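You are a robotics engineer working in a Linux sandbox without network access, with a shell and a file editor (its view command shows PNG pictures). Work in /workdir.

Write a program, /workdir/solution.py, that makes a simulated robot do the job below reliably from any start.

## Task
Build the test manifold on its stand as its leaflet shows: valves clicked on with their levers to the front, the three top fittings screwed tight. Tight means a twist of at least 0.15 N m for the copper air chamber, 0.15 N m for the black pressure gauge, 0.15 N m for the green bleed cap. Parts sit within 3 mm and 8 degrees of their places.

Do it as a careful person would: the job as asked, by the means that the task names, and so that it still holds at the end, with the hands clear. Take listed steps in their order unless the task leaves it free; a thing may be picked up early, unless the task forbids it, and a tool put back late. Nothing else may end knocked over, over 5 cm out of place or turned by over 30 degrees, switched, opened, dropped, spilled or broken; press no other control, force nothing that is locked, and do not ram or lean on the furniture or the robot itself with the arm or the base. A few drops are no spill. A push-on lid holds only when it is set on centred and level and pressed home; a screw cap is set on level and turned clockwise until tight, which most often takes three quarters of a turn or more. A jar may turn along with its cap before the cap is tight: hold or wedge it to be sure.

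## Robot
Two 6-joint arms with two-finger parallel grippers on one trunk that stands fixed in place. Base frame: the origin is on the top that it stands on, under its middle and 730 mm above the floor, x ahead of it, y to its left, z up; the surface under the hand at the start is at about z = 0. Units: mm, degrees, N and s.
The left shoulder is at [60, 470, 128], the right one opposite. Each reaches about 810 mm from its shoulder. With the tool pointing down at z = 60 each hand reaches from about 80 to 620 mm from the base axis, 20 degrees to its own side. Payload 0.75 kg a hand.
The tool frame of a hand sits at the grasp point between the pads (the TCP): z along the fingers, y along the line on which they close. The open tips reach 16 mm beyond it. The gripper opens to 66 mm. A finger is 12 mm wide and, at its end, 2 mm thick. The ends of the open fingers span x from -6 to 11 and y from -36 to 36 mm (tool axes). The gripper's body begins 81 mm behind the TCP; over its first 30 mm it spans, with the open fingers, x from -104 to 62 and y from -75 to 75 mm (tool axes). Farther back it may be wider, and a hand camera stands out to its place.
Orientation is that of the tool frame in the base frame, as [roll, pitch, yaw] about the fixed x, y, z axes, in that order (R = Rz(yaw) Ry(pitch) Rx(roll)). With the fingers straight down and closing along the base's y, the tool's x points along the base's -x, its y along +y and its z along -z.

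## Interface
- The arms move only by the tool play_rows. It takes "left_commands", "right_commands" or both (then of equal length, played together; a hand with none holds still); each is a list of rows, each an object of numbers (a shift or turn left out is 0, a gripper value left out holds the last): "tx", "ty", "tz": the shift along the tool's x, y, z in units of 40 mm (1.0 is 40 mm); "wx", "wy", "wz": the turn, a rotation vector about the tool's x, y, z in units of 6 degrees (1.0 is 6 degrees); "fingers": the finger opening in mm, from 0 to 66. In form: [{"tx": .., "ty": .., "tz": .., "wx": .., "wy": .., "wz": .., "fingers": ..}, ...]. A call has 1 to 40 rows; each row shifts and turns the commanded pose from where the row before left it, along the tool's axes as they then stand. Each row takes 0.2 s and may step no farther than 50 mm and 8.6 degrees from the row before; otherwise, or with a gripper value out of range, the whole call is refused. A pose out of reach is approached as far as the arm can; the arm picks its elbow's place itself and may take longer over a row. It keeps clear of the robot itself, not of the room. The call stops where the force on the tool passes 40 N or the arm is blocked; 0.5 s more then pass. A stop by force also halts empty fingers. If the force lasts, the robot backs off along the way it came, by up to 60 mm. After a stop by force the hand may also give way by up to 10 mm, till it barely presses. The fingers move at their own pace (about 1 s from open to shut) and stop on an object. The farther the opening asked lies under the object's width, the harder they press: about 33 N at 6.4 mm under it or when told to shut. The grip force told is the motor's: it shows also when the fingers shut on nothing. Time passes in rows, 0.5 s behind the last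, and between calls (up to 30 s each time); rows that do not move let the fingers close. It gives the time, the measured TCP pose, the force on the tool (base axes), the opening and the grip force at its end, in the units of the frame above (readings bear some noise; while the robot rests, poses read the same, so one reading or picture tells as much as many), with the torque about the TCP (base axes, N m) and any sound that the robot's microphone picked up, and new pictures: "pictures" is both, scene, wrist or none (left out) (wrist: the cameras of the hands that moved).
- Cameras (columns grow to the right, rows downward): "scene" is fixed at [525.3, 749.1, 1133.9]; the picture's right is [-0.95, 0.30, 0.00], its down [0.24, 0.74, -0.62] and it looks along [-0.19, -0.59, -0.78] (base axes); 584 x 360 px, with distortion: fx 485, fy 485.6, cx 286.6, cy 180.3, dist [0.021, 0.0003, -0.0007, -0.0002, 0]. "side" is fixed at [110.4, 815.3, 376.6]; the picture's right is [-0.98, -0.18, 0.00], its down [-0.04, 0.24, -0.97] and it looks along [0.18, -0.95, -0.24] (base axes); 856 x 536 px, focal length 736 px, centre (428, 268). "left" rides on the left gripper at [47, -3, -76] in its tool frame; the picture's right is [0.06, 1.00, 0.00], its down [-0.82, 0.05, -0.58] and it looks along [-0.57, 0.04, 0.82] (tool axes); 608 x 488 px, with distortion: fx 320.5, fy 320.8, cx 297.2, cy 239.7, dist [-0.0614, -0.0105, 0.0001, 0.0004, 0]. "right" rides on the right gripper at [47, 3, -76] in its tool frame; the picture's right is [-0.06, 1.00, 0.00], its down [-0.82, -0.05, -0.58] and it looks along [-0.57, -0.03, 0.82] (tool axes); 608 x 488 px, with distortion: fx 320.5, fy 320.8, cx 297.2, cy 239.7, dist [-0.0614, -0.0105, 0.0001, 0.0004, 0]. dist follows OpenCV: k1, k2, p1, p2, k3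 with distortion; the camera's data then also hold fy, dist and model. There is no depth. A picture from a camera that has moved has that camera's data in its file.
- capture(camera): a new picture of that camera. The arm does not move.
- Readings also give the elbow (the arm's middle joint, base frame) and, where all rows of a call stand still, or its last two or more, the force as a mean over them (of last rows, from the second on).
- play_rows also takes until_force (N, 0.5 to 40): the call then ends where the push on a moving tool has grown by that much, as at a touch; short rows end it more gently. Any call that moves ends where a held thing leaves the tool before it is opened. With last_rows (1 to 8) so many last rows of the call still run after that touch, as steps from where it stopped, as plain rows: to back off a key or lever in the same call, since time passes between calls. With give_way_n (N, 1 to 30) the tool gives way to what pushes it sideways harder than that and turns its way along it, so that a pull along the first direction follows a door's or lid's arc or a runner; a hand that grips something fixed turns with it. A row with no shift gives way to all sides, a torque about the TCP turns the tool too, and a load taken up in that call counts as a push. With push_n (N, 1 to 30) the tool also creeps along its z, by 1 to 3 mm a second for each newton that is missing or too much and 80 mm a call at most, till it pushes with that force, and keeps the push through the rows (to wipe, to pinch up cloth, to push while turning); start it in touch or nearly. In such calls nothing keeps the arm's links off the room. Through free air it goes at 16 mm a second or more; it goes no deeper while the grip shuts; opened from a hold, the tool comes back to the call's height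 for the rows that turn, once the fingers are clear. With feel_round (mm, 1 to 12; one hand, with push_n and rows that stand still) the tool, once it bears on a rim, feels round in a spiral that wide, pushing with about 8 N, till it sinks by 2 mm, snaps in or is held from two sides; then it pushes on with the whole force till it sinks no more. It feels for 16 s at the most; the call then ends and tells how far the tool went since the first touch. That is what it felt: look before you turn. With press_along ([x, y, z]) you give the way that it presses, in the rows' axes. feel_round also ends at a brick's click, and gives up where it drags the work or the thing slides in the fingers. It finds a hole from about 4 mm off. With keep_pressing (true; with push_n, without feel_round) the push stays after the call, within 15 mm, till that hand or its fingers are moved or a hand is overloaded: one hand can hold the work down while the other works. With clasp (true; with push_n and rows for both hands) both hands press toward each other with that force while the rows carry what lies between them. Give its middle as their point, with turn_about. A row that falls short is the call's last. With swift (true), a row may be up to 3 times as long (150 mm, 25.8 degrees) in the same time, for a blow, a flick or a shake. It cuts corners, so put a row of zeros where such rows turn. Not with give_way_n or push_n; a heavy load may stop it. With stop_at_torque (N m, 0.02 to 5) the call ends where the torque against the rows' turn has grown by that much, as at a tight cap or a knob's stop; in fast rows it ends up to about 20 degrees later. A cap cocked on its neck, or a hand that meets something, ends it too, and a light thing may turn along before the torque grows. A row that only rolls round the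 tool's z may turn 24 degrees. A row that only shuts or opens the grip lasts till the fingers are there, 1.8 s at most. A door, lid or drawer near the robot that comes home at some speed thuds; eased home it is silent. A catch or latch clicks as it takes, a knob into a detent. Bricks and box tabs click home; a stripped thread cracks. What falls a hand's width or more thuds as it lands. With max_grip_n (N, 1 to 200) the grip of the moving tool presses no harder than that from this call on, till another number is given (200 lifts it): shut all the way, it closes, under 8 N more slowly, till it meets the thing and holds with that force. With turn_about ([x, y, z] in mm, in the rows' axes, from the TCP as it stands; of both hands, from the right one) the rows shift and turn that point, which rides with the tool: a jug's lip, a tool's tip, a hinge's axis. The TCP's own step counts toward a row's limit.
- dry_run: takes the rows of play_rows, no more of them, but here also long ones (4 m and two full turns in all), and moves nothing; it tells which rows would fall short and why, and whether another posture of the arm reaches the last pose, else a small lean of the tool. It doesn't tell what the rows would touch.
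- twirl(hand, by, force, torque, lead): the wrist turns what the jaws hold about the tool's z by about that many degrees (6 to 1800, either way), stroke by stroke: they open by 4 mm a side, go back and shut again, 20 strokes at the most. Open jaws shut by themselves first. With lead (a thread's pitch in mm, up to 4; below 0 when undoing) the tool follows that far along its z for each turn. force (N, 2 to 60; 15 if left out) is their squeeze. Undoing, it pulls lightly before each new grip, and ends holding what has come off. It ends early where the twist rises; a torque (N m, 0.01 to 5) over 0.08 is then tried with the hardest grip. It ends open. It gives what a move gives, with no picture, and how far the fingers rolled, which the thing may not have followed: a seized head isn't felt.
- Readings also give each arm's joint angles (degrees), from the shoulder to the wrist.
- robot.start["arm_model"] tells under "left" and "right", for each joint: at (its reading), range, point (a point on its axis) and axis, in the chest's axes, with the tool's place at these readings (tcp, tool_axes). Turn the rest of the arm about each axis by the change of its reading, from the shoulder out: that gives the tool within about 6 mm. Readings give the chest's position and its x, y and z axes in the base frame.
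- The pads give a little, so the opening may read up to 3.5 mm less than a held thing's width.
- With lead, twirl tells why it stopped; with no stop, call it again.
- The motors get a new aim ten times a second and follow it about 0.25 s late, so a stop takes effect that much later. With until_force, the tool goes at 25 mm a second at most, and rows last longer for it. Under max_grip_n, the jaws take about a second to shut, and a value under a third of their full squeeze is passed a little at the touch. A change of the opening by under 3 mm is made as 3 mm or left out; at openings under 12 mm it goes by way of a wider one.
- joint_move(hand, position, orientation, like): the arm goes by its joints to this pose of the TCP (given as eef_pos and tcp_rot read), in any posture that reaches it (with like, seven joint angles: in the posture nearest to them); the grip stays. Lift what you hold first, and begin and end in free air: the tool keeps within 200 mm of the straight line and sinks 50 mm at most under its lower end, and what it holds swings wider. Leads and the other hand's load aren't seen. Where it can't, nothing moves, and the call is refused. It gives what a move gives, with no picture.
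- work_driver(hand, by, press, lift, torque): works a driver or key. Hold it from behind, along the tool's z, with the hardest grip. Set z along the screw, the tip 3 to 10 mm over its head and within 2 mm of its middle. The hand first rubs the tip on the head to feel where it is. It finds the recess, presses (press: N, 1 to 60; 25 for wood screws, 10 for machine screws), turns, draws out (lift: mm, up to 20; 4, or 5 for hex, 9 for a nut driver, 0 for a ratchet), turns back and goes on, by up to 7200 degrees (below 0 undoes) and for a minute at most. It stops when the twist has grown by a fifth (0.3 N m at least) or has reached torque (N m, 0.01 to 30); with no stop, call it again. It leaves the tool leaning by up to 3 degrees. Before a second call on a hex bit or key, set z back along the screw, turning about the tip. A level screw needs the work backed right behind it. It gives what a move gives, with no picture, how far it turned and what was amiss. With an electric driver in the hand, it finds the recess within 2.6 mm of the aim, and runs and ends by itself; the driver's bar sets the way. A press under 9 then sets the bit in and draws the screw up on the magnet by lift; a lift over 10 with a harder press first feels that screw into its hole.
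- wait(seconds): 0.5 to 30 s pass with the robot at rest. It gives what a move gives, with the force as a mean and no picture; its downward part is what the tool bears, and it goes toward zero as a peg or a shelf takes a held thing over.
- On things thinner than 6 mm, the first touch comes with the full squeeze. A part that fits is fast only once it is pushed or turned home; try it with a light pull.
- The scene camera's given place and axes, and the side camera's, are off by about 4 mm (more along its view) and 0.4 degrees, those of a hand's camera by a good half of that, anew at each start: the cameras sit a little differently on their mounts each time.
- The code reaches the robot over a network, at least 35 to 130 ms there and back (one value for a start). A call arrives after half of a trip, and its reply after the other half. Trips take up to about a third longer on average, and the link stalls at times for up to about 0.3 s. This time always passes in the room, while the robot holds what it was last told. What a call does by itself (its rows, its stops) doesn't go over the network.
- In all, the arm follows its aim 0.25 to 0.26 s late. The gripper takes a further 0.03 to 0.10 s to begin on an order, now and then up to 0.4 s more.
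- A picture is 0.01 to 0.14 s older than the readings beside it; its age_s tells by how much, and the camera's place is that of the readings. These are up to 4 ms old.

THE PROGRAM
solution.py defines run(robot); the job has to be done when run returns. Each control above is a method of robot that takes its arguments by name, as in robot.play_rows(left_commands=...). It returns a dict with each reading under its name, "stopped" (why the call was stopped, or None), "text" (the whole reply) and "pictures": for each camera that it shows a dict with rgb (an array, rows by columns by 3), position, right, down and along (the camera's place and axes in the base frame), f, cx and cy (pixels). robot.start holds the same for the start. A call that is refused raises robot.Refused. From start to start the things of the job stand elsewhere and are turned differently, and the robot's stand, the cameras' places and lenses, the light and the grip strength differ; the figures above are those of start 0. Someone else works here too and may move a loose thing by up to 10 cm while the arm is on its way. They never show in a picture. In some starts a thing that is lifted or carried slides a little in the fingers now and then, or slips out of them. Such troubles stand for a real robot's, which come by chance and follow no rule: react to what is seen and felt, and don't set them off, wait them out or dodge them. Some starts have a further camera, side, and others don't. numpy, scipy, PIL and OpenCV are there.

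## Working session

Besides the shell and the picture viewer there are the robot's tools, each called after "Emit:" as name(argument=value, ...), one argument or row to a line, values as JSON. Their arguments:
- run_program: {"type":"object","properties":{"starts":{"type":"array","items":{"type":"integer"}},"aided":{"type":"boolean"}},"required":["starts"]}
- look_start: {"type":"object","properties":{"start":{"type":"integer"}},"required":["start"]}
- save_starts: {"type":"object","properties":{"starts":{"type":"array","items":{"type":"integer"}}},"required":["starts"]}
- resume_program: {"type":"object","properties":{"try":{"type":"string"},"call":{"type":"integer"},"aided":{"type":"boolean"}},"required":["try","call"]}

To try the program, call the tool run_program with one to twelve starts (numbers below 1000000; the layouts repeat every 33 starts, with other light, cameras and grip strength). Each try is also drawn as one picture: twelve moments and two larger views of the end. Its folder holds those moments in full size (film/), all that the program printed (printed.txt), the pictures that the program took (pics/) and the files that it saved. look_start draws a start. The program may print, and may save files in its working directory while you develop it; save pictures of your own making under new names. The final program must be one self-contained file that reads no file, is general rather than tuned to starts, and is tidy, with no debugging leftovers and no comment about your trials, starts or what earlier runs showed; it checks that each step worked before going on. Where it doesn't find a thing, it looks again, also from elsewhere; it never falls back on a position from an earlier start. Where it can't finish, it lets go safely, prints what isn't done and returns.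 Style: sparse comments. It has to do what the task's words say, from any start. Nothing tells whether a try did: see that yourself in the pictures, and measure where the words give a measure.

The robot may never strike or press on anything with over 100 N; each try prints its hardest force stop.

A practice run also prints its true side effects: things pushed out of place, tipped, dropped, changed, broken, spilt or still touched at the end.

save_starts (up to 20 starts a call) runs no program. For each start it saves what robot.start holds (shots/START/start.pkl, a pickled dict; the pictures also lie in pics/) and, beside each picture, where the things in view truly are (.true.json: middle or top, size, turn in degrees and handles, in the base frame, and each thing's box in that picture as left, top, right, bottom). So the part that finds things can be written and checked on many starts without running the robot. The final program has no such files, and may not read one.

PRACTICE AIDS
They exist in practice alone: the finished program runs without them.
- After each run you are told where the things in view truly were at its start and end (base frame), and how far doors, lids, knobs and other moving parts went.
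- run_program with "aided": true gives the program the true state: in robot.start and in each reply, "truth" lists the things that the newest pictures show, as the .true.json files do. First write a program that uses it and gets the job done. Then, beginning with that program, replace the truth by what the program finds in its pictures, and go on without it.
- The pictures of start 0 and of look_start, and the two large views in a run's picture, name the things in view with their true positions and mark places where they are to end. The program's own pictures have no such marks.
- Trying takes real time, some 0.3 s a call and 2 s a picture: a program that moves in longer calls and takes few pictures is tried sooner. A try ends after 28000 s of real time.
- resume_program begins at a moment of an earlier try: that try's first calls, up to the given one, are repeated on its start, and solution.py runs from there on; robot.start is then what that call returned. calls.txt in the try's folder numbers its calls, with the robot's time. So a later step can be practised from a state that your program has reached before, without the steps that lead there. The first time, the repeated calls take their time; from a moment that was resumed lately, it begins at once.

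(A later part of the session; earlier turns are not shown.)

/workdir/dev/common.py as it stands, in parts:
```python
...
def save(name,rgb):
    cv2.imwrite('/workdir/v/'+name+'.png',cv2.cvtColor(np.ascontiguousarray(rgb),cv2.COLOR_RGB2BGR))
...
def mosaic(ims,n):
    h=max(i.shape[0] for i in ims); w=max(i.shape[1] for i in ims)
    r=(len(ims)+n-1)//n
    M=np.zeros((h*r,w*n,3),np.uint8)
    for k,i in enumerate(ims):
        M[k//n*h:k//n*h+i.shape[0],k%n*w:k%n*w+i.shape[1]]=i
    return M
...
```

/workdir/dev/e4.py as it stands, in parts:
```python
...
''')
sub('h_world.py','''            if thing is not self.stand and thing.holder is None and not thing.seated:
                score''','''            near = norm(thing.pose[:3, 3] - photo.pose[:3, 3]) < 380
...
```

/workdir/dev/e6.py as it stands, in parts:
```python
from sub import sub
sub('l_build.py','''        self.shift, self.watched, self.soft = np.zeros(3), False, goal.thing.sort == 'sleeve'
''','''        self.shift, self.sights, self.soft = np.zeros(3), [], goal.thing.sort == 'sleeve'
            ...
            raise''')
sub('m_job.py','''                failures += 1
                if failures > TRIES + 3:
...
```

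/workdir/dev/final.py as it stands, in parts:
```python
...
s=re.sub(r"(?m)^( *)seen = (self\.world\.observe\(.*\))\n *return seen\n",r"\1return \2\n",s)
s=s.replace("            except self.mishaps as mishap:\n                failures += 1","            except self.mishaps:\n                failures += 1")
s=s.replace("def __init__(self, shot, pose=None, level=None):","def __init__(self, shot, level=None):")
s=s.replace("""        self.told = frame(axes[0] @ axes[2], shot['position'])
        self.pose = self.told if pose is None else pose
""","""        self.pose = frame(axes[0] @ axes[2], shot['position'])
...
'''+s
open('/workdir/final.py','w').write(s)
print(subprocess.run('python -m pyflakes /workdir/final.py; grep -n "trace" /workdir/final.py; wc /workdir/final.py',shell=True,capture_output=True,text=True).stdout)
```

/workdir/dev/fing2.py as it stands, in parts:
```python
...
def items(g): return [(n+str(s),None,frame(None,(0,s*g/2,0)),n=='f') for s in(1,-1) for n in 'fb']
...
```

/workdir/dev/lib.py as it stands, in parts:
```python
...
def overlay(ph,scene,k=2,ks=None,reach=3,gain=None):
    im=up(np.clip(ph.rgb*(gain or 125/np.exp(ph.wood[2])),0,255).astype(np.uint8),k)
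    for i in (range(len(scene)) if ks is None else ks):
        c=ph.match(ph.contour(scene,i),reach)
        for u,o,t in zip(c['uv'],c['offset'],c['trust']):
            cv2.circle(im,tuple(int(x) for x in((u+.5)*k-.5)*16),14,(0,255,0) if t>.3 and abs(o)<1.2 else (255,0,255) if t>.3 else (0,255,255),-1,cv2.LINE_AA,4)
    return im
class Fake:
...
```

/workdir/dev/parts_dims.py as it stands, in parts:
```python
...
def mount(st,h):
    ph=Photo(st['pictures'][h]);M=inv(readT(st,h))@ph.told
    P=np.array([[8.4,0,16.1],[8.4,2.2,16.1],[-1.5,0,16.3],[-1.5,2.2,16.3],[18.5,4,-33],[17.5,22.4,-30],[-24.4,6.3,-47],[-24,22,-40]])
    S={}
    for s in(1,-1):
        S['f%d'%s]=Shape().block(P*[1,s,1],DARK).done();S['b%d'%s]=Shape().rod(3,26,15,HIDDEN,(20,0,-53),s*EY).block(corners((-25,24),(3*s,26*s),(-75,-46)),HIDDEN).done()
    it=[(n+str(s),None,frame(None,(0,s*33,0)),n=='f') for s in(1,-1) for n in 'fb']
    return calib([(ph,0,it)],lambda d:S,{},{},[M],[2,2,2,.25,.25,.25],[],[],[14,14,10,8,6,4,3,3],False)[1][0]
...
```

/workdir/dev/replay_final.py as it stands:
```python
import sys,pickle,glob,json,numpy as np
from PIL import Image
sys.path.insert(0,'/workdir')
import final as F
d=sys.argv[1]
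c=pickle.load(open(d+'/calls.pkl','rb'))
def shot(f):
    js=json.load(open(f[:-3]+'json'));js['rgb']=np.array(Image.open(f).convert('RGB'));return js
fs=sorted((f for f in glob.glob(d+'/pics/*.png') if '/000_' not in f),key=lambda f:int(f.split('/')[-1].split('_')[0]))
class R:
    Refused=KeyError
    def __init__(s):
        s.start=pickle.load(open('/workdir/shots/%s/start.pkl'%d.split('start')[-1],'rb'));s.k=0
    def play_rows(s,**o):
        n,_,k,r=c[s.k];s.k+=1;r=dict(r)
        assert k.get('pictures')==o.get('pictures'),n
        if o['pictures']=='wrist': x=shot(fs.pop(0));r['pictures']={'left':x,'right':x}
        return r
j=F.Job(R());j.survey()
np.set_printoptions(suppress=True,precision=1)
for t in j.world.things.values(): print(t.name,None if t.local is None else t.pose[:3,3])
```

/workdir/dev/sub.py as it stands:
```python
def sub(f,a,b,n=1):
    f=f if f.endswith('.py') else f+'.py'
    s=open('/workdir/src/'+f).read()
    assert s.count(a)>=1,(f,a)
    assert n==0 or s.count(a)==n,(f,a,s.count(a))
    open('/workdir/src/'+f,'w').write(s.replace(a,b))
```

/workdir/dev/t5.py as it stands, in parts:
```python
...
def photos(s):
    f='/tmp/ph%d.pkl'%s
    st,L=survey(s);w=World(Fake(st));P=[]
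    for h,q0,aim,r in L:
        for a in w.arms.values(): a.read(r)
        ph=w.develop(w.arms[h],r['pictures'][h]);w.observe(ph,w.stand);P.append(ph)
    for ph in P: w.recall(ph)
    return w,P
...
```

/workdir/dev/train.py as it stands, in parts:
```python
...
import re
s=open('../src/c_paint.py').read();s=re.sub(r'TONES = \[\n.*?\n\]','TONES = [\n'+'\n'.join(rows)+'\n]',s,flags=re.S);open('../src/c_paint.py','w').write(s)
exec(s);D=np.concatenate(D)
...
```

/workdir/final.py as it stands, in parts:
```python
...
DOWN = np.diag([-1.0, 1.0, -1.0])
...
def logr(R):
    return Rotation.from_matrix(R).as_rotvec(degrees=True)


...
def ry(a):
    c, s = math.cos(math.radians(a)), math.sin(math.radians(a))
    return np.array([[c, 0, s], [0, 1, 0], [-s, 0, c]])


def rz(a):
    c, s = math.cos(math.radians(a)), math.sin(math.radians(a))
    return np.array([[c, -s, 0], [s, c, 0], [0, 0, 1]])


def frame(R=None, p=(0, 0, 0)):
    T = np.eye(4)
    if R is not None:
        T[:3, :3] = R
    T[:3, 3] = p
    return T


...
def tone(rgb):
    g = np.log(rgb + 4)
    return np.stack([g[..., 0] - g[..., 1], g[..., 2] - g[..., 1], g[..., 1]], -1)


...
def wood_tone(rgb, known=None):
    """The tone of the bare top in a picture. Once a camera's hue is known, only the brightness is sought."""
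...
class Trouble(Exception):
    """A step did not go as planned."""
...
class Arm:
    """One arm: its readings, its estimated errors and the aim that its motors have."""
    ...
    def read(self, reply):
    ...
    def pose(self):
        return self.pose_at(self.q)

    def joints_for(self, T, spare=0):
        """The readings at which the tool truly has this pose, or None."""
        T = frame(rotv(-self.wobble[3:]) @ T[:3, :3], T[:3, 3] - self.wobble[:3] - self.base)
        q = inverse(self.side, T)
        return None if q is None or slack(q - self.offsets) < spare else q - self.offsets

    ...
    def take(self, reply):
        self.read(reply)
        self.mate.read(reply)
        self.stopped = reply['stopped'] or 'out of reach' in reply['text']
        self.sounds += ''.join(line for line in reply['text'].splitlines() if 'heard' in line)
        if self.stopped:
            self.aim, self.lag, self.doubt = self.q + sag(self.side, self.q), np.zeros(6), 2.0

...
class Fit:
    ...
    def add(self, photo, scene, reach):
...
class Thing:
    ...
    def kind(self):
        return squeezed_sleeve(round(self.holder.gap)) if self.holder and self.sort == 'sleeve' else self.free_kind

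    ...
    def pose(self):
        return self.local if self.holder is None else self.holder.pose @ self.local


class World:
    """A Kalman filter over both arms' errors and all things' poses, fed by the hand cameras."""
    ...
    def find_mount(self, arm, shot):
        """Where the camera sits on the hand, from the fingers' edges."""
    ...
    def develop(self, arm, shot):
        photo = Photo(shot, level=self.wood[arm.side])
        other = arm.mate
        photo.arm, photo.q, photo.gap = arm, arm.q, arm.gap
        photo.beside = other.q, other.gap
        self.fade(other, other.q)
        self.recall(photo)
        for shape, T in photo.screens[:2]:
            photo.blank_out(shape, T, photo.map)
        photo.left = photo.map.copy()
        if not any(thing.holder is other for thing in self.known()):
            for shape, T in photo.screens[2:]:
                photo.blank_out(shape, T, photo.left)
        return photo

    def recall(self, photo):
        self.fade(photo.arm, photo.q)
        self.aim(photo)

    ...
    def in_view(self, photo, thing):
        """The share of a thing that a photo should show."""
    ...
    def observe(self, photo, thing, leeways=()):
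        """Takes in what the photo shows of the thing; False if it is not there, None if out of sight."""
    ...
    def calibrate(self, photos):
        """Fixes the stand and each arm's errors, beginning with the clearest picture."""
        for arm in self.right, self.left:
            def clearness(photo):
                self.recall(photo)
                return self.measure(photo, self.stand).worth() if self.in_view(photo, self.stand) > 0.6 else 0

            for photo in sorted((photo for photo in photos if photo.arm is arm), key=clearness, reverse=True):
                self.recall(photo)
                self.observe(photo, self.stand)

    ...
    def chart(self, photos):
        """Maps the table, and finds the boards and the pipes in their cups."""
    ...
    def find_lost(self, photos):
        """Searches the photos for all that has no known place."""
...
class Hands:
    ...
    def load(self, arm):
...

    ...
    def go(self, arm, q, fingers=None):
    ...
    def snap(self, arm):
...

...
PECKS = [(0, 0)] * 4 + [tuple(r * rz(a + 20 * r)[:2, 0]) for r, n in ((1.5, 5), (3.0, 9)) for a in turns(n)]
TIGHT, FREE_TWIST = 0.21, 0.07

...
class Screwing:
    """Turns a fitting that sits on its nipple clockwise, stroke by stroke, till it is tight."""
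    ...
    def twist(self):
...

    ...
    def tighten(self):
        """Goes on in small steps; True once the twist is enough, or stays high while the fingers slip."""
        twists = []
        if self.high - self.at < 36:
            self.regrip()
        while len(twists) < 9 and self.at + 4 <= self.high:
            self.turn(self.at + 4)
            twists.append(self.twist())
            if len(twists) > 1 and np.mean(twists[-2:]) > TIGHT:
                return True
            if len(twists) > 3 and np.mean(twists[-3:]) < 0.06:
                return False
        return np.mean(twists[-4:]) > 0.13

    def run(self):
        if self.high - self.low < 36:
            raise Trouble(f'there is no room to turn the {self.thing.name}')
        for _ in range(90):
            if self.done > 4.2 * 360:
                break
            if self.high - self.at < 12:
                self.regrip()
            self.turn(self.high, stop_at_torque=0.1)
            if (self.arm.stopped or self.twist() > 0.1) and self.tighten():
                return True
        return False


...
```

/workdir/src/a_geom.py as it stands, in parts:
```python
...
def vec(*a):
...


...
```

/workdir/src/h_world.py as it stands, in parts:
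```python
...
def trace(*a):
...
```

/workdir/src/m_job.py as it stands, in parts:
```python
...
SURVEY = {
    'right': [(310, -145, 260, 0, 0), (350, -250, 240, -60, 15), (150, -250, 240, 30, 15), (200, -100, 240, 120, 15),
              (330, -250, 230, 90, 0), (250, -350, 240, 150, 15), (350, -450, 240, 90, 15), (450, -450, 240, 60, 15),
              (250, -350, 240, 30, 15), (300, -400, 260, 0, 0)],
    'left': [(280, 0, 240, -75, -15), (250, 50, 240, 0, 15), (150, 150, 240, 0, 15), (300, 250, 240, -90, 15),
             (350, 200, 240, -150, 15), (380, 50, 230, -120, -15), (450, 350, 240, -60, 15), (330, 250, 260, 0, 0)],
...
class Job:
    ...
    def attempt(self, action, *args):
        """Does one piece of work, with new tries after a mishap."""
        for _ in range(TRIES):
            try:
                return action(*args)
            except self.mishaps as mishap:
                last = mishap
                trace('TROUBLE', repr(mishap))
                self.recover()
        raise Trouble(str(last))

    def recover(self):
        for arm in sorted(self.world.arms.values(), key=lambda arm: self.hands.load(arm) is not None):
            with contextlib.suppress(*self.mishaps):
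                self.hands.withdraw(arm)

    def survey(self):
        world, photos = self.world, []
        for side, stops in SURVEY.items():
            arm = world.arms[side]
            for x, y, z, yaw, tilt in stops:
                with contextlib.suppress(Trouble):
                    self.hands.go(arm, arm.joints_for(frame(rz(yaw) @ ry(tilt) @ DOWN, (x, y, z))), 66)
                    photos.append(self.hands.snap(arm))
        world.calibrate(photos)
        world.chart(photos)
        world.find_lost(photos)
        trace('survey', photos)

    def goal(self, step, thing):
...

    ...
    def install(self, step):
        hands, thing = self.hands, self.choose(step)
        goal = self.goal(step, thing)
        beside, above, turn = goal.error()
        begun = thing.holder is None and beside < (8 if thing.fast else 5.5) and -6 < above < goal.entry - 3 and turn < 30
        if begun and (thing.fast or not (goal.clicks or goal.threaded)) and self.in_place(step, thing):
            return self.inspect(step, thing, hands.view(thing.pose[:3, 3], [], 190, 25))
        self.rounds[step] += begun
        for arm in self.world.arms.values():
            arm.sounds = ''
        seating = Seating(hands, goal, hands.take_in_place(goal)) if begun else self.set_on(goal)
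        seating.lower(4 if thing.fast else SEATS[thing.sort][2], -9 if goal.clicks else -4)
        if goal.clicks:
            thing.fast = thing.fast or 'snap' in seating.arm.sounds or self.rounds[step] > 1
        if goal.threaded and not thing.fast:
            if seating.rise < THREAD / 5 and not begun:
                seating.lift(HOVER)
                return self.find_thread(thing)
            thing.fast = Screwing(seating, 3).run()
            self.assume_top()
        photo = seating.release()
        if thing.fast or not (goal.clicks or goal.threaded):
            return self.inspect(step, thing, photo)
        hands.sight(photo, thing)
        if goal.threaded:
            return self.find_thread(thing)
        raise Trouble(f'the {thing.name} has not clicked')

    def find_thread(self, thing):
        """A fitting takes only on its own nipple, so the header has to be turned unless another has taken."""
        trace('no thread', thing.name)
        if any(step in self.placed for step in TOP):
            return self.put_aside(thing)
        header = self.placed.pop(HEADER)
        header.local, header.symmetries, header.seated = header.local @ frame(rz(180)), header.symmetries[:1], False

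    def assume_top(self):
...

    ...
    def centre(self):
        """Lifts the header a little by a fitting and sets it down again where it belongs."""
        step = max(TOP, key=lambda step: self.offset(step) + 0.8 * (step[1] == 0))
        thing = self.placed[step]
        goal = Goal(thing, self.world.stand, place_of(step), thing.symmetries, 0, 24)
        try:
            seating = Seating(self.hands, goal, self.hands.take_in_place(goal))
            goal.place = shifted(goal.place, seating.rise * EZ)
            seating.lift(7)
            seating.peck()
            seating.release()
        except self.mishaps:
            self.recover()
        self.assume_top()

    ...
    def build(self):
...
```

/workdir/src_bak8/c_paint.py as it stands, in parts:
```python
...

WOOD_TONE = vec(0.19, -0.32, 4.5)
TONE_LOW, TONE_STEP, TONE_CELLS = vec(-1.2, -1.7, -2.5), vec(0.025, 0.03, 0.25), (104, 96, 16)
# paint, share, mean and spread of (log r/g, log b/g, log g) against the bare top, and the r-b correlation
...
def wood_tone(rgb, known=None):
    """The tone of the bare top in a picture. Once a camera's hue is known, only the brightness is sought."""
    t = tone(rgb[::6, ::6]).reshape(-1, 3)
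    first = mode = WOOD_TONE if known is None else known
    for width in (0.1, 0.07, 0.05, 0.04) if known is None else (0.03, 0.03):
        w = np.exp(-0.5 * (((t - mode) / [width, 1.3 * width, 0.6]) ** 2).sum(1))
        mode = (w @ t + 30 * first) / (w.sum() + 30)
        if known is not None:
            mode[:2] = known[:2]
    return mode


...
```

View /workdir/v/m.png

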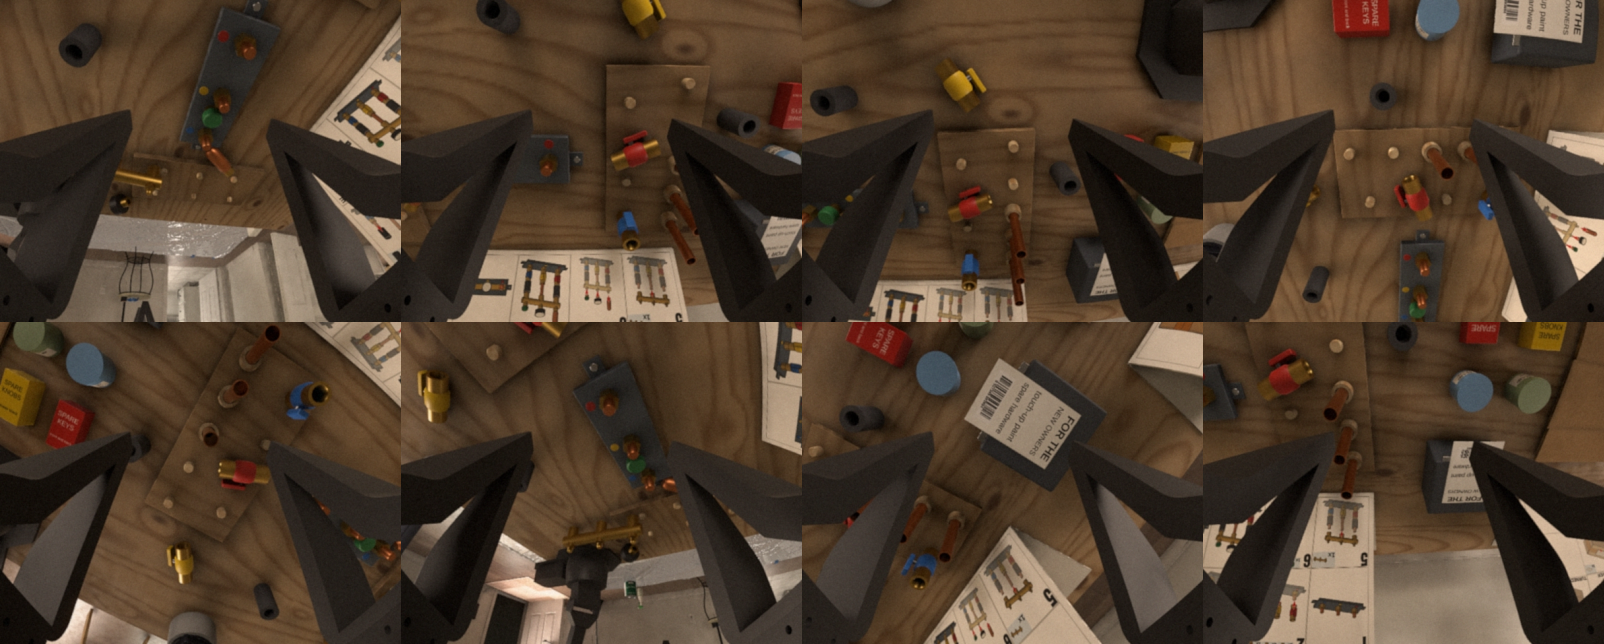

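```bash
cd /workdir/dev; cat > sv.py <<'E'
# replays a logged run's survey with the present src
from lib import *
import sys
from PIL import Image
def survey_of(d,show=True):
    c=pickle.load(open(d+'/calls.pkl','rb'))
    def shot(f):
        js=json.load(open(f[:-3]+'json'));js['rgb']=np.array(Image.open(f).convert('RGB'));return js
    fs=sorted((f for f in glob.glob(d+'/pics/*.png') if '/000_' not in f),key=lambda f:int(f.split('/')[-1].split('_')[0]))
    class R: Refused=KeyError
    r=R();r.start=pickle.load(open('/workdir/shots/%s/start.pkl'%d.split('start')[-1],'rb'))
    j=Job(r);w=j.world;photos=[]
    for n,_,k,rep in c[:36]:
        for a in w.arms.values(): a.read(rep)
        if k.get('pictures')=='wrist':
            s='left' if 'left_commands' in k else 'right';photos.append(w.develop(w.arms[s],shot(fs.pop(0))))
    return j,photos
if __name__=='__main__':
    np.set_printoptions(suppress=True,precision=1,linewidth=200)
    def tr(what,*a):
        if what=='observe': print(' obs',a[0],'%.2f/%.0f/%.1f'%(a[1].share,a[1].points,a[1].surprise),a[1].pose[:3,3],logr(a[1].pose[:3,:3]))
        if what=='mount': print(what,a[0],a[1].share)
    Job.build.__globals__['trace']=tr
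    j,ph=survey_of(sys.argv[1]);w=j.world;w.calibrate(ph)
    print(w.stand.pose[:3,3],logr(w.stand.pose[:3,:3]))
    for a in w.arms.values(): print(a.side,a.offsets,a.base,w.wood[a.side])
    ims=[]
    for p in ph:
        w.recall(p);p.rgb=p.soft/256
        if w.in_view(p,w.stand)>.3: ims.append(cv2.resize(overlay(p,[(w.stand.kind.shape,w.stand.pose)]+p.screens,1,[0]),None,fx=.6,fy=.6,interpolation=cv2.INTER_AREA))
    save('m',mosaic(ims[:12],4))
E
ls ../shots/46 2>&1; head -3 ../runs/034_start46/log.txt; sed -n 15p ../runs/034_start46/log.txt
```

```text
ls: cannot access '../shots/46': No such file or directory
  mount left 0.06
  mount right 0.96
  leaflet 0.68690723 [568.  12.]
lost ['pipe 1', 'pipe 2', 'pipe 3', 'red', 'yellow', 'blue', 'gauge', 'cap', 'sleeve 1', 'sleeve 2'] stand [367.3  -94.79]
```

Emit:
save_starts(
  starts=[40,41,42,43,45,46,47,50,52,55,56,57,59,60,61,64],
)

```text
shots/40: start.pkl, pics/000_scene.true.json, pics/000_right.true.json, pics/000_left.true.json, pics/000_side.true.json
shots/41: start.pkl, pics/000_scene.true.json, pics/000_right.true.json, pics/000_left.true.json, pics/000_side.true.json
shots/42: start.pkl, pics/000_scene.true.json, pics/000_right.true.json, pics/000_left.true.json, pics/000_side.true.json
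shots/43: start.pkl, pics/000_scene.true.json, pics/000_right.true.json, pics/000_left.true.json, pics/000_side.true.json
shots/45: start.pkl, pics/000_scene.true.json, pics/000_right.true.json, pics/000_left.true.json, pics/000_side.true.json
shots/46: start.pkl, pics/000_scene.true.json, pics/000_right.true.json, pics/000_left.true.json, pics/000_side.true.json
shots/47: start.pkl, pics/000_scene.true.json, pics/000_right.true.json, pics/000_left.true.json, pics/000_side.true.json
shots/50: start.pkl, pics/000_scene.true.json, pics/000_right.true.json, pics/000_left.true.json, pics/000_side.true.json
shots/52: start.pkl, pics/000_scene.true.json, pics/000_right.true.json, pics/000_left.true.json, pics/000_side.true.json
shots/55: start.pkl, pics/000_scene.true.json, pics/000_right.true.json, pics/000_left.true.json, pics/000_side.true.json
shots/56: start.pkl, pics/000_scene.true.json, pics/000_right.true.json, pics/000_left.true.json, pics/000_side.true.json
shots/57: start.pkl, pics/000_scene.true.json, pics/000_right.true.json, pics/000_left.true.json, pics/000_side.true.json
shots/59: start.pkl, pics/000_scene.true.json, pics/000_right.true.json, pics/000_left.true.json, pics/000_side.true.json
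shots/60: start.pkl, pics/000_scene.true.json, pics/000_right.true.json, pics/000_left.true.json, pics/000_side.true.json
shots/61: start.pkl, pics/000_scene.true.json, pics/000_right.true.json, pics/000_left.true.json, pics/000_side.true.json
shots/64: start.pkl, pics/000_scene.true.json, pics/000_right.true.json, pics/000_left.true.json, pics/000_side.true.json
```

```bash
cd /workdir/dev; export OMP_NUM_THREADS=1 OPENBLAS_NUM_THREADS=1; python sv.py ../runs/034_start46
```

```text
mount left 0.060612563959237684
mount right 0.9636858084303036
 obs stand 0.87/322/1.7 [347.4 -93.9  -1.7] [-0.3  2.4  1.7]
 obs stand 0.79/270/1.0 [364.3 -91.   -0.7] [0.4 0.4 0.2]
 obs stand 0.76/286/0.9 [368.  -94.2   0.4] [ 0.1 -0.4 -0.3]
 obs stand 0.93/185/0.7 [366.8 -95.6  -0.1] [-0.2  0.1 -0.4]
 obs stand 0.77/199/1.4 [366.1 -94.5   1.4] [ 0.3 -0.1 -0.2]
 obs stand 0.86/157/1.2 [367.8 -94.4   0.8] [ 0.2 -0.2 -0.5]
 obs stand 0.87/117/0.4 [367.7 -95.3  -0.1] [ 0.1  0.  -0.5]
 obs stand 0.75/151/1.0 [367.  -95.1   0.6] [ 0.   0.  -0.4]
 obs stand 0.80/114/0.9 [367.7 -95.7  -0.8] [-0.   0.1 -0.4]
 obs stand 0.00/225/0.2 [369.7 -98.3   1.3] [-0.2 -0.2 -0.7]
 obs stand 0.03/308/0.5 [365.6 -93.6  -0.9] [-0.1  0.5  0.9]
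 obs stand 0.01/327/0.2 [366.6 -95.1  -0.1] [ 0.  -0.1 -0.4]
 obs stand 0.01/121/0.4 [362.7 -99.3   0.5] [-0.6  0.7 -0. ]
 obs stand 0.01/125/0.2 [373.2 -91.5  -2.3] [ 0.4 -0.5 -0.4]
[368.  -95.2   0. ] [-0.  -0.  -0.5]
left [0. 0. 0. 0. 0. 0.] [0. 0. 0.] [ 0.2 -0.2  3.9]
right [ 0.2  0.1 -0.1 -2.1 -1.5  2.1] [-0.8 -0.6 -0.9] [ 0.2 -0.4  4.1]
```

View /workdir/v/m.png

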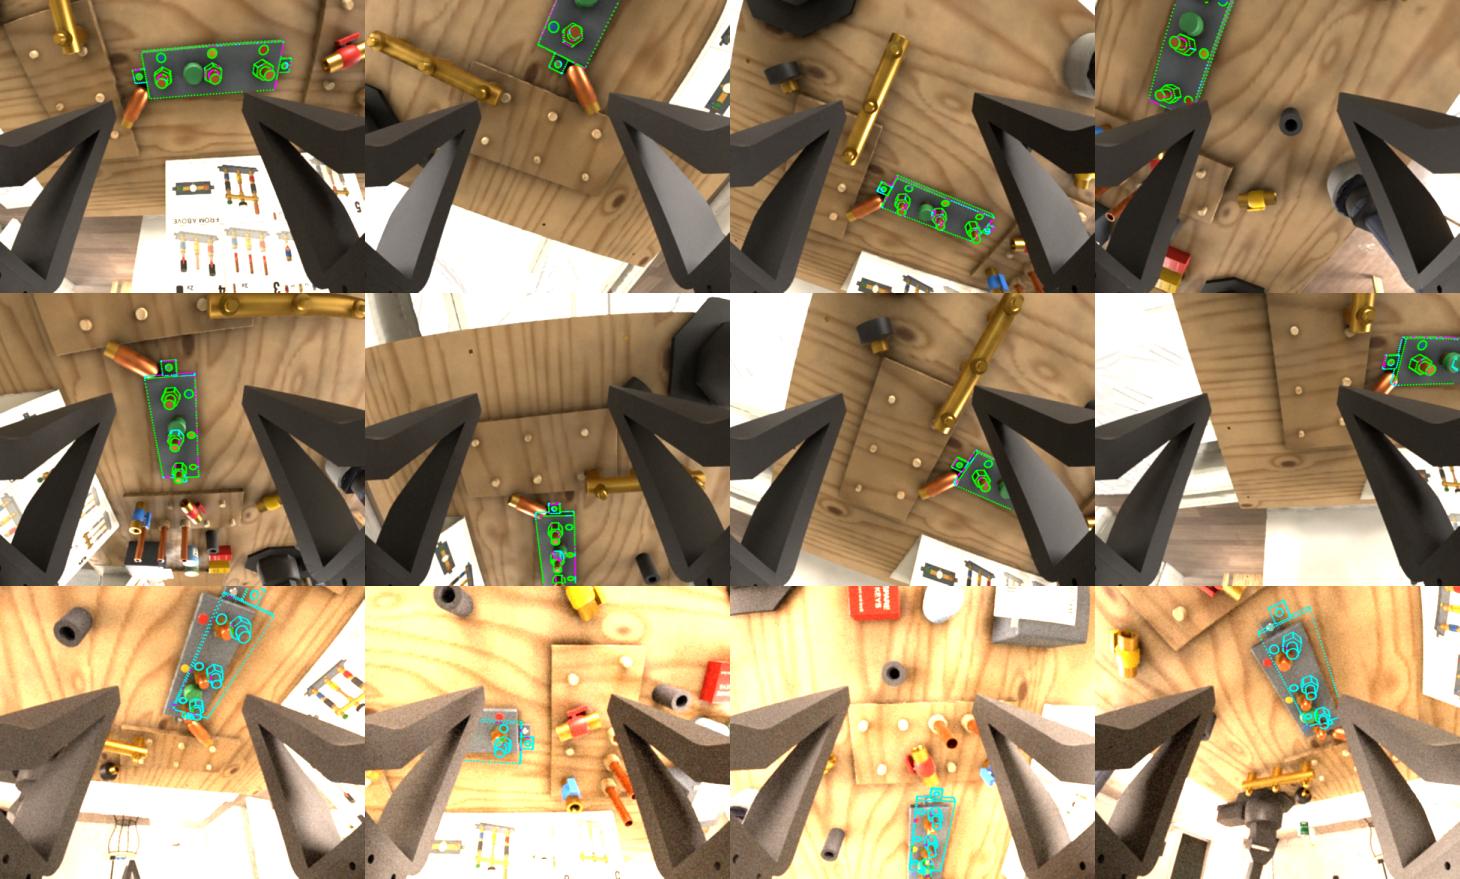

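```bash
cd /workdir/dev; export OMP_NUM_THREADS=1 OPENBLAS_NUM_THREADS=1; cat > wt.py <<'E'
from lib import *
np.set_printoptions(suppress=True,precision=2,linewidth=200)
rows=[]
for d in sorted(glob.glob('/workdir/shots/*'),key=lambda d:int(d.split('/')[-1])):
    st=pickle.load(open(d+'/start.pkl','rb'))
    for s in ('left','right'):
        rgb=cv2.GaussianBlur(np.asarray(st['pictures'][s]['rgb'],np.float32),(0,0),.7)
        old=wood_tone(rgb)
        top=np.median(tone(rgb[:150:3,::3]).reshape(-1,3),0)
        fing=np.median(tone(np.concatenate([rgb[330:450:3,30:90:3],rgb[330:450:3,520:580:3]])).reshape(-1,3),0)
        rows.append((int(d.split('/')[-1]),s=='left',*old,*top,*fing))
R=np.array(rows)
print('old mean',R[:,2:5].mean(0),R[:,2:5].std(0),R[:,2:5].min(0),R[:,2:5].max(0))
print('top mean',R[:,5:8].mean(0),R[:,5:8].std(0),R[:,5:8].min(0),R[:,5:8].max(0))
print('top-fing',(R[:,5:8]-R[:,8:11]).mean(0),(R[:,5:8]-R[:,8:11]).std(0))
e=np.abs(R[:,2:4]-R[:,5:7]).max(1)
print(R[np.argsort(-e)[:8]])
print(R[np.argsort(-R[:,5])[:6]]);print(R[np.argsort(R[:,5])[:4]])
E
python wt.py; grep -h "mount" ../runs/03[0-4]_*/log.txt | awk '{print $3}' | sort -n | head -12 | tr '\n' ' '
```

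```text
old mean [ 0.19 -0.32  4.33] [0.03 0.04 0.16] [ 0.09 -0.42  3.86] [ 0.27 -0.21  4.71]
top mean [ 0.19 -0.31  4.27] [0.04 0.05 0.19] [ 0.09 -0.44  3.87] [ 0.32 -0.19  4.66]
top-fing [ 0.16 -0.26  0.58] [0.01 0.02 0.15]
[[46.    1.    0.2  -0.25  3.86  0.32 -0.44  3.98  0.17 -0.17  3.36]
 [13.    0.    0.17 -0.3   4.43  0.16 -0.28  4.27 -0.01 -0.    4.03]
 [25.    0.    0.25 -0.36  4.22  0.27 -0.38  4.12  0.08 -0.08  3.59]
 [ 9.    0.    0.16 -0.31  4.29  0.15 -0.29  4.48 -0.01 -0.01  3.75]
 [11.    1.    0.09 -0.21  4.53  0.09 -0.19  4.49 -0.08  0.07  4.06]
 [61.    0.    0.14 -0.27  4.14  0.13 -0.25  3.96 -0.01 -0.    3.34]
 [43.    1.    0.22 -0.29  4.4   0.22 -0.27  4.39  0.07 -0.02  3.9 ]
 [24.    0.    0.17 -0.34  4.34  0.16 -0.32  4.18  0.01 -0.06  3.68]]
[[46.    1.    0.2  -0.25  3.86  0.32 -0.44  3.98  0.17 -0.17  3.36]
 [25.    0.    0.25 -0.36  4.22  0.27 -0.38  4.12  0.08 -0.08  3.59]
 [37.    1.    0.27 -0.4   4.37  0.27 -0.39  4.33  0.1  -0.13  3.99]
 [ 3.    1.    0.26 -0.37  4.41  0.27 -0.37  4.38  0.1  -0.11  3.92]
 [59.    1.    0.25 -0.36  4.36  0.26 -0.36  4.3   0.09 -0.11  3.79]
 [60.    0.    0.26 -0.42  4.21  0.26 -0.42  4.16  0.09 -0.15  3.63]]
[[11.    1.    0.09 -0.21  4.53  0.09 -0.19  4.49 -0.08  0.07  4.06]
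 [11.    0.    0.11 -0.23  4.28  0.1  -0.22  4.31 -0.06  0.07  3.59]
 [31.    0.    0.1  -0.26  4.31  0.1  -0.26  4.28 -0.07  0.01  3.63]
 [ 8.    0.    0.13 -0.26  4.14  0.12 -0.24  3.9  -0.05  0.04  3.36]]
0.04 0.06 0.89 0.9 0.93 0.93 0.93 0.93 0.93 0.93 0.93 0.94 
```

```bash
cd /workdir/dev; export OMP_NUM_THREADS=1 OPENBLAS_NUM_THREADS=1; python - <<'E'
from sub import sub
sub('c_paint.py',"WOOD_TONE = vec(0.19, -0.32, 4.5)\n","")
sub('c_paint.py','''    first = mode = WOOD_TONE if known is None else known
    for width in (0.1, 0.07, 0.05, 0.04) if known is None else (0.03, 0.03):
''','''    above_fingers = rgb[:len(rgb) // 3:3, ::3]
    first = mode = np.median(tone(above_fingers), (0, 1)) if known is None else known
    for width in (0.04, 0.04, 0.04) if known is None else (0.03, 0.03):
''')
E
cat > wt2.py <<'E'
from lib import *
import sys
np.set_printoptions(suppress=True,precision=3,linewidth=200)
ns={};exec(open('/workdir/src_bak8/a_geom.py').read()+open('/workdir/src_bak8/b_shapes.py').read()+open('/workdir/src_bak8/c_paint.py').read(),ns)
rows=[];M=[]
def tr(what,*a):
    if what=='mount': M.append(a[1].share)
Job.build.__globals__['trace']=tr
class W: wood={}
for d in sorted(glob.glob('/workdir/shots/*'),key=lambda d:int(d.split('/')[-1])):
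    k=int(d.split('/')[-1])
    if k<int(sys.argv[1]): continue
    st=pickle.load(open(d+'/start.pkl','rb'))
    for s in ('left','right'):
        rgb=cv2.GaussianBlur(np.asarray(st['pictures'][s]['rgb'],np.float32),(0,0),.7)
        arm=Arm(Fake(st),s);World.find_mount(W,arm,st['pictures'][s])
        rows.append((k,s=='left',*wood_tone(rgb),*(wood_tone(rgb)-ns['wood_tone'](rgb)),M[-1],*arm.mount[:3,3]))
R=np.array(rows);print(len(R),R.mean(0),R.std(0))
print(R[np.argsort(-np.abs(R[:,5:7]).max(1))[:6]]);print(R[np.argsort(R[:,8])[:5]])
E
time python wt2.py 0; python sv.py ../runs/034_start46 | tail -9
```

```text
112 [ 28.536   0.5     0.196  -0.32    4.328   0.001  -0.002  -0.002   0.963  47.015  -0.025 -75.828] [17.776  0.5    0.037  0.045  0.162  0.011  0.018  0.017  0.031  1.875  3.12   2.369]
[[ 46.      1.      0.316  -0.441   4.032   0.119  -0.194   0.17    0.988  47.539  -4.944 -75.803]
 [ 25.      0.      0.258  -0.37    4.209   0.006  -0.007  -0.011   0.964  45.249   2.307 -74.897]
 [ 60.      0.      0.26   -0.423   4.194   0.003  -0.005  -0.015   0.953  49.592   2.719 -77.249]
 [  2.      0.      0.209  -0.387   4.479   0.002  -0.004   0.001   0.975  46.746   1.296 -75.289]
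 [ 46.      0.      0.243  -0.374   4.041   0.002  -0.004  -0.016   0.964  43.207   2.956 -74.927]
 [  2.      1.      0.218  -0.378   4.609   0.002  -0.003   0.002   0.988  46.76   -3.928 -74.62 ]]
[[ 31.      1.      0.16   -0.25    4.71   -0.001   0.001   0.003   0.855  45.333  -3.479 -74.957]
 [ 23.      1.      0.194  -0.297   4.663   0.      0.      0.002   0.876  49.259  -4.469 -82.015]
 [  6.      1.      0.181  -0.277   4.172  -0.001   0.001  -0.004   0.879  46.877  -1.851 -76.489]
 [  4.      0.      0.189  -0.355   4.301   0.     -0.001  -0.005   0.88   45.335   3.234 -75.539]
 [ 47.      1.      0.205  -0.313   3.986   0.001  -0.001  -0.011   0.891  45.126  -1.477 -72.742]]
 obs stand 0.82/114/0.9 [367.7 -95.7  -0.7] [-0.   0.1 -0.4]
 obs stand 0.82/324/2.2 [ 355.  -104.2   14.8] [-3.1  0.9  1.8]
 obs stand 0.84/305/2.0 [356.1 -85.9  -3.1] [-0.1  1.1  0.8]
 obs stand 0.78/228/0.8 [360.4 -86.4  -0.4] [-0.1 -0.1  0.7]
 obs stand 0.85/132/0.4 [360.6 -86.1   0.1] [ 0.  -0.   0.6]
 obs stand 0.82/73/0.3 [360.4 -86.5   0.3] [-0.1 -0.1  0.5]
[360.2 -86.3   0. ] [-0.  -0.   0.6]
left [-0.5  0.2  0.   3.5  1.6  1.5] [ 1.3 -3.4 -0.5] [ 0.3 -0.4  4. ]
right [ 1.2  0.1 -0.1 -2.1 -1.5  2.1] [-1.9  2.7 -0.9] [ 0.2 -0.4  4. ]
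real	0m44.421s
user	0m43.972s
sys	0m0.183s
```

Emit:
save_starts(
  starts=[500,501,502,503,504,505,506,507,508,509,510,511,512,513,514,515,516,517,518,519],
)

```text
shots/500: start.pkl, pics/000_scene.true.json, pics/000_right.true.json, pics/000_left.true.json, pics/000_side.true.json
shots/501: start.pkl, pics/000_scene.true.json, pics/000_right.true.json, pics/000_left.true.json, pics/000_side.true.json
shots/502: start.pkl, pics/000_scene.true.json, pics/000_right.true.json, pics/000_left.true.json, pics/000_side.true.json
shots/503: start.pkl, pics/000_scene.true.json, pics/000_right.true.json, pics/000_left.true.json, pics/000_side.true.json
shots/504: start.pkl, pics/000_scene.true.json, pics/000_right.true.json, pics/000_left.true.json, pics/000_side.true.json
shots/505: start.pkl, pics/000_scene.true.json, pics/000_right.true.json, pics/000_left.true.json, pics/000_side.true.json
shots/506: start.pkl, pics/000_scene.true.json, pics/000_right.true.json, pics/000_left.true.json, pics/000_side.true.json
shots/507: start.pkl, pics/000_scene.true.json, pics/000_right.true.json, pics/000_left.true.json, pics/000_side.true.json
shots/508: start.pkl, pics/000_scene.true.json, pics/000_right.true.json, pics/000_left.true.json, pics/000_side.true.json
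shots/509: start.pkl, pics/000_scene.true.json, pics/000_right.true.json, pics/000_left.true.json, pics/000_side.true.json
shots/510: start.pkl, pics/000_scene.true.json, pics/000_right.true.json, pics/000_left.true.json, pics/000_side.true.json
shots/511: start.pkl, pics/000_scene.true.json, pics/000_right.true.json, pics/000_left.true.json, pics/000_side.true.json
shots/512: start.pkl, pics/000_scene.true.json, pics/000_right.true.json, pics/000_left.true.json, pics/000_side.true.json
shots/513: start.pkl, pics/000_scene.true.json, pics/000_right.true.json, pics/000_left.true.json, pics/000_side.true.json
shots/514: start.pkl, pics/000_scene.true.json, pics/000_right.true.json, pics/000_left.true.json, pics/000_side.true.json
shots/515: start.pkl, pics/000_scene.true.json, pics/000_right.true.json, pics/000_left.true.json, pics/000_side.true.json
shots/516: start.pkl, pics/000_scene.true.json, pics/000_right.true.json, pics/000_left.true.json, pics/000_side.true.json
shots/517: start.pkl, pics/000_scene.true.json, pics/000_right.true.json, pics/000_left.true.json, pics/000_side.true.json
shots/518: start.pkl, pics/000_scene.true.json, pics/000_right.true.json, pics/000_left.true.json, pics/000_side.true.json
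shots/519: start.pkl, pics/000_scene.true.json, pics/000_right.true.json, pics/000_left.true.json, pics/000_side.true.json
```

Emit:
save_starts(
  starts=[520,521,522,523,524,525,526,527,528,529,530,531,532,533,534,535,536,537,538,539],
)

```text
shots/520: start.pkl, pics/000_scene.true.json, pics/000_right.true.json, pics/000_left.true.json, pics/000_side.true.json
shots/521: start.pkl, pics/000_scene.true.json, pics/000_right.true.json, pics/000_left.true.json, pics/000_side.true.json
shots/522: start.pkl, pics/000_scene.true.json, pics/000_right.true.json, pics/000_left.true.json, pics/000_side.true.json
shots/523: start.pkl, pics/000_scene.true.json, pics/000_right.true.json, pics/000_left.true.json, pics/000_side.true.json
shots/524: start.pkl, pics/000_scene.true.json, pics/000_right.true.json, pics/000_left.true.json, pics/000_side.true.json
shots/525: start.pkl, pics/000_scene.true.json, pics/000_right.true.json, pics/000_left.true.json, pics/000_side.true.json
shots/526: start.pkl, pics/000_scene.true.json, pics/000_right.true.json, pics/000_left.true.json, pics/000_side.true.json
shots/527: start.pkl, pics/000_scene.true.json, pics/000_right.true.json, pics/000_left.true.json, pics/000_side.true.json
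shots/528: start.pkl, pics/000_scene.true.json, pics/000_right.true.json, pics/000_left.true.json, pics/000_side.true.json
shots/529: start.pkl, pics/000_scene.true.json, pics/000_right.true.json, pics/000_left.true.json, pics/000_side.true.json
shots/530: start.pkl, pics/000_scene.true.json, pics/000_right.true.json, pics/000_left.true.json, pics/000_side.true.json
shots/531: start.pkl, pics/000_scene.true.json, pics/000_right.true.json, pics/000_left.true.json, pics/000_side.true.json
shots/532: start.pkl, pics/000_scene.true.json, pics/000_right.true.json, pics/000_left.true.json, pics/000_side.true.json
shots/533: start.pkl, pics/000_scene.true.json, pics/000_right.true.json, pics/000_left.true.json, pics/000_side.true.json
shots/534: start.pkl, pics/000_scene.true.json, pics/000_right.true.json, pics/000_left.true.json, pics/000_side.true.json
shots/535: start.pkl, pics/000_scene.true.json, pics/000_right.true.json, pics/000_left.true.json, pics/000_side.true.json
shots/536: start.pkl, pics/000_scene.true.json, pics/000_right.true.json, pics/000_left.true.json, pics/000_side.true.json
shots/537: start.pkl, pics/000_scene.true.json, pics/000_right.true.json, pics/000_left.true.json, pics/000_side.true.json
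shots/538: start.pkl, pics/000_scene.true.json, pics/000_right.true.json, pics/000_left.true.json, pics/000_side.true.json
shots/539: start.pkl, pics/000_scene.true.json, pics/000_right.true.json, pics/000_left.true.json, pics/000_side.true.json
```

```bash
cd /workdir/dev; export OMP_NUM_THREADS=1 OPENBLAS_NUM_THREADS=1; python wt2.py 500
```

```text
80 [519.5     0.5     0.209  -0.329   4.344   0.001  -0.002  -0.004   0.96   46.856   0.48  -75.617] [11.543  0.5    0.036  0.042  0.167  0.003  0.006  0.007  0.038  2.275  3.331  2.586]
[[517.      0.      0.336  -0.388   4.174   0.025  -0.038  -0.035   0.988  43.169   4.063 -71.877]
 [500.      0.      0.289  -0.415   4.117   0.012  -0.026  -0.046   0.988  50.057   5.102 -78.762]
 [533.      1.      0.264  -0.385   4.267   0.011  -0.017   0.      0.939  44.043  -2.532 -74.779]
 [537.      0.      0.245  -0.412   4.194   0.004  -0.01   -0.016   0.963  50.451   2.925 -79.846]
 [530.      0.      0.257  -0.391   4.47    0.004  -0.008  -0.011   0.988  45.057   1.664 -72.666]
 [518.      1.      0.282  -0.347   4.24    0.005  -0.006  -0.019   0.964  44.737  -2.998 -74.023]]
[[504.      1.      0.22   -0.254   4.443   0.001   0.     -0.003   0.832  47.433  -3.901 -77.572]
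 [537.      1.      0.229  -0.392   4.085   0.002  -0.004  -0.013   0.844  44.673  -1.094 -74.006]
 [523.      1.      0.224  -0.316   4.612   0.001  -0.     -0.      0.853  50.099  -2.007 -78.316]
 [506.      1.      0.218  -0.333   4.403   0.     -0.     -0.002   0.867  45.77   -2.398 -73.165]
 [532.      0.      0.236  -0.352   4.245   0.001  -0.001  -0.008   0.881  45.609   3.423 -75.228]]
```

```bash
cd /workdir/dev; export OMP_NUM_THREADS=1 OPENBLAS_NUM_THREADS=1; python - <<'E'
from sub import sub
sub('h_world.py','''        """Fixes the stand and each arm's errors, beginning with the clearest picture."""
        for arm''','''        """Fixes the stand and each arm's errors, beginning with the clearest picture; True if both arms saw it."""
        saw = set()
        for arm''')
sub('h_world.py','''                self.recall(photo)
                self.observe(photo, self.stand)

''','''                self.recall(photo)
                if self.observe(photo, self.stand):
                    saw.add(arm)
        return len(saw) == 2

''')
sub('m_job.py','''    def survey(self):
        world, photos = self.world, []
        for side, stops in SURVEY.items():
            arm = world.arms[side]
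            for x, y, z, yaw, tilt in stops:
                with contextlib.suppress(Trouble):
                    self.hands.go(arm, arm.joints_for(frame(rz(yaw) @ ry(tilt) @ DOWN, (x, y, z))), 66)
                    photos.append(self.hands.snap(arm))
        world.calibrate(photos)
        world.chart(photos)
        world.find_lost(photos)
        trace('survey', photos)
''','''    def look_round(self, aside):
        photos = []
        for side, stops in SURVEY.items():
            arm = self.world.arms[side]
            for x, y, z, yaw, tilt in stops:
                with contextlib.suppress(Trouble):
                    self.hands.go(arm, arm.joints_for(frame(rz(yaw) @ ry(tilt) @ DOWN, (x, y + aside, z))), 66)
                    photos.append(self.hands.snap(arm))
        return photos

    def survey(self):
        for aside in (0, -40, 40):
            photos = self.look_round(aside)
            if self.world.calibrate(photos):
                self.world.chart(photos)
                self.world.find_lost(photos)
                trace('survey', photos)
                return
        raise Trouble('the stand is not to be found')
''')
sub('m_job.py','''                trace('TROUBLE', repr(mishap))
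                self.recover()
        raise Trouble(str(last))

    def recover(self):
''','''                trace('TROUBLE', repr(mishap))
                self.recover(mishap)
        raise Trouble(str(last))

    def recover(self, mishap):
        print('Mishap:', mishap)
''')
sub('m_job.py','''        except self.mishaps:
            self.recover()''','''        except self.mishaps as mishap:
            self.recover(mishap)''')
sub('m_job.py','''                    raise
                self.recover()''','''                    raise
                self.recover(mishap)''')
sub('m_job.py','''        if goal.clicks:
            thing.fast = thing.fast or 'snap' in seating.arm.sounds or self.rounds[step] > 1
''','''        if goal.clicks and 'snap' in seating.arm.sounds:
            thing.fast = True
            print(f'The {thing.name} valve has clicked on')
        elif goal.clicks and not thing.fast and self.rounds[step] > 1:
            thing.fast = True
            print(f'The {thing.name} valve is pressed home, but no click was heard')
''')
sub('m_job.py','''            thing.fast = Screwing(seating, 3).run()
            self.assume_top()
''','''            twist = Screwing(seating, 3).run()
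            thing.fast = twist > 0
            self.assume_top()
            if thing.fast:
                print(f'The {thing.name} is {"tight" if twist >= ENOUGH else "not tight"}: {twist:.2f} N m')
''')
sub('m_job.py',"""        trace('no thread', thing.name)
""","""        trace('no thread', thing.name)
        print(f'The {thing.name} finds no thread')
""")
sub('l_build.py',"TIGHT, FREE_TWIST = 0.21, 0.07","TIGHT, ENOUGH, FREE_TWIST = 0.21, 0.16, 0.07")
sub('l_build.py','''        """Goes on in small steps; True once the twist is enough, or stays high while the fingers slip."""''',
'''        """Goes on in small steps; gives the twist that is reached, or that stays while the fingers slip."""''')
sub('l_build.py','''            if len(twists) > 1 and np.mean(twists[-2:]) > TIGHT:
                return True
            if len(twists) > 3 and np.mean(twists[-3:]) < 0.06:
                return False
        return np.mean(twists[-4:]) > 0.13

    def run(self):
''','''            if len(twists) > 1 and np.mean(twists[-2:]) > TIGHT:
                return float(np.mean(twists[-2:]))
            if len(twists) > 3 and np.mean(twists[-3:]) < 0.06:
                return 0.0
        return float(np.mean(twists[-4:]))

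    def run(self):
        """Gives the twist at which the fitting has stopped; 0 if it only spins."""
        stops = []
''')
sub('l_build.py','''            if self.done > 4.2 * 360:
                break''','''            if self.done > 4.2 * 360 or len(stops) > 2 or max(stops, default=0) >= ENOUGH:
                break''')
sub('l_build.py','''            if (self.arm.stopped or self.twist() > 0.1) and self.tighten():
                return True
        return False''','''            if (self.arm.stopped or self.twist() > 0.1) and (twist := self.tighten()) > 0.13:
                stops.append(twist)
        return max(stops, default=0.0)''')
sub('e_arm.py','''        self.sounds += ''.join(line for line in reply['text'].splitlines() if 'heard' in line)
''','''        heard = ''.join(line for line in reply['text'].splitlines() if 'heard' in line)
        self.sounds += heard
        if 'thud' in heard:
            print('Something was heard to fall')
''')
s=open('final.py').read()
s=s.replace('''s=s.replace("            except self.mishaps as mishap:\\n                failures += 1","            except self.mishaps:\\n                failures += 1")\n''','')
open('final.py','w').write(s)
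E
cat > check.py <<'E'
import ast,re,collections,builtins,sys
s=open('/workdir/final.py').read();t=ast.parse(s)
words=collections.Counter(re.findall(r'[A-Za-z_]\w*',s))
top=set(dir(builtins))
for n in t.body:
    if isinstance(n,(ast.FunctionDef,ast.ClassDef)): top.add(n.name)
    elif isinstance(n,(ast.Import,ast.ImportFrom)): top|={a.asname or a.name for a in n.names}
    else: top|={m.id for m in ast.walk(n) if isinstance(m,ast.Name) and isinstance(m.ctx,ast.Store)}
for name in top-set(dir(builtins)):
    if words[name]<2: print('unused',name)
def funcs(b):
    for n in b:
        if isinstance(n,ast.FunctionDef): yield n
        elif isinstance(n,ast.ClassDef): yield from funcs(n.body)
for n in funcs(t.body):
    if words[n.name]<2: print('unused def',n.name)
    W=list(ast.walk(n))
    ld={m.id for m in W if isinstance(m,ast.Name) and isinstance(m.ctx,ast.Load)}
    st={m.id for m in W if isinstance(m,ast.Name) and isinstance(m.ctx,ast.Store)}|{m.arg for m in W if isinstance(m,ast.arg)}|{m.name for m in W[1:] if isinstance(m,(ast.FunctionDef,ast.ExceptHandler)) and m.name}
    if ld-st-top: print('undefined',n.name,ld-st-top)
    if st-ld-{'_','self'}: print('unused local',n.name,st-ld-{'_','self'})
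print('checked',max(map(len,s.splitlines())))
E
python final.py; python check.py; python smoke.py "/workdir/runs/03?_start30/ck_survey*" | grep -v "^onward\|^pick"; python replay_final.py ../runs/034_start46
```

```text
1291:        doubt = math.sqrt(np.trace(cov[:3, :3]) + np.trace(cov[3:, 3:]) * (kind.shape.radius / 100) ** 2)
  2648  15719 126058 /workdir/final.py

checked 131
The red valve has clicked on
The yellow valve has clicked on
TROUBLE Trouble('the yellow is not in its place') ['install', 'inspect']
Mishap: the yellow is not in its place
The yellow valve has clicked on
The blue valve has clicked on
TROUBLE Trouble('the blue is not in its place') ['install', 'inspect']
Mishap: the blue is not in its place
The blue valve has clicked on
TROUBLE Trouble('the pipe 1 is not in its place') ['install', 'inspect']
Mishap: the pipe 1 is not in its place
TROUBLE Trouble('the pipe 2 is not in its place') ['install', 'inspect']
Mishap: the pipe 2 is not in its place
TROUBLE Trouble('the pipe 3 is not in its place') ['install', 'inspect']
Mishap: the pipe 3 is not in its place
TROUBLE Trouble('the sleeve 2 is not in its place') ['install', 'inspect']
Mishap: the sleeve 2 is not in its place
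no thread cap 
The cap finds no thread
The cap is tight: 0.28 N m
The gauge is tight: 0.28 N m
The chamber is tight: 0.28 N m
left [] [742]
stand [360.4 -86.1   0. ]
pipe 1 [359.6 196.1  62. ]
pipe 2 [415.6 198.   62. ]
pipe 3 [471.5 200.   62. ]
header [ 206.2 -284.5   38.7]
red [340.6 123.8  27.8]
yellow [148.6 110.   16.1]
blue [465.  120.3  46.8]
chamber [ 411.7 -224.9   17.9]
gauge None
cap [ 354.8 -117.6   25.2]
sleeve 1 [165.4 -56.2  27.6]
sleeve 2 [285.5 275.6  27.2]
```

```bash
cd /workdir; cp final.py solution.py; cp final.py final_v2.py; cp -r src src_bak9
```

```text
(no output)
```

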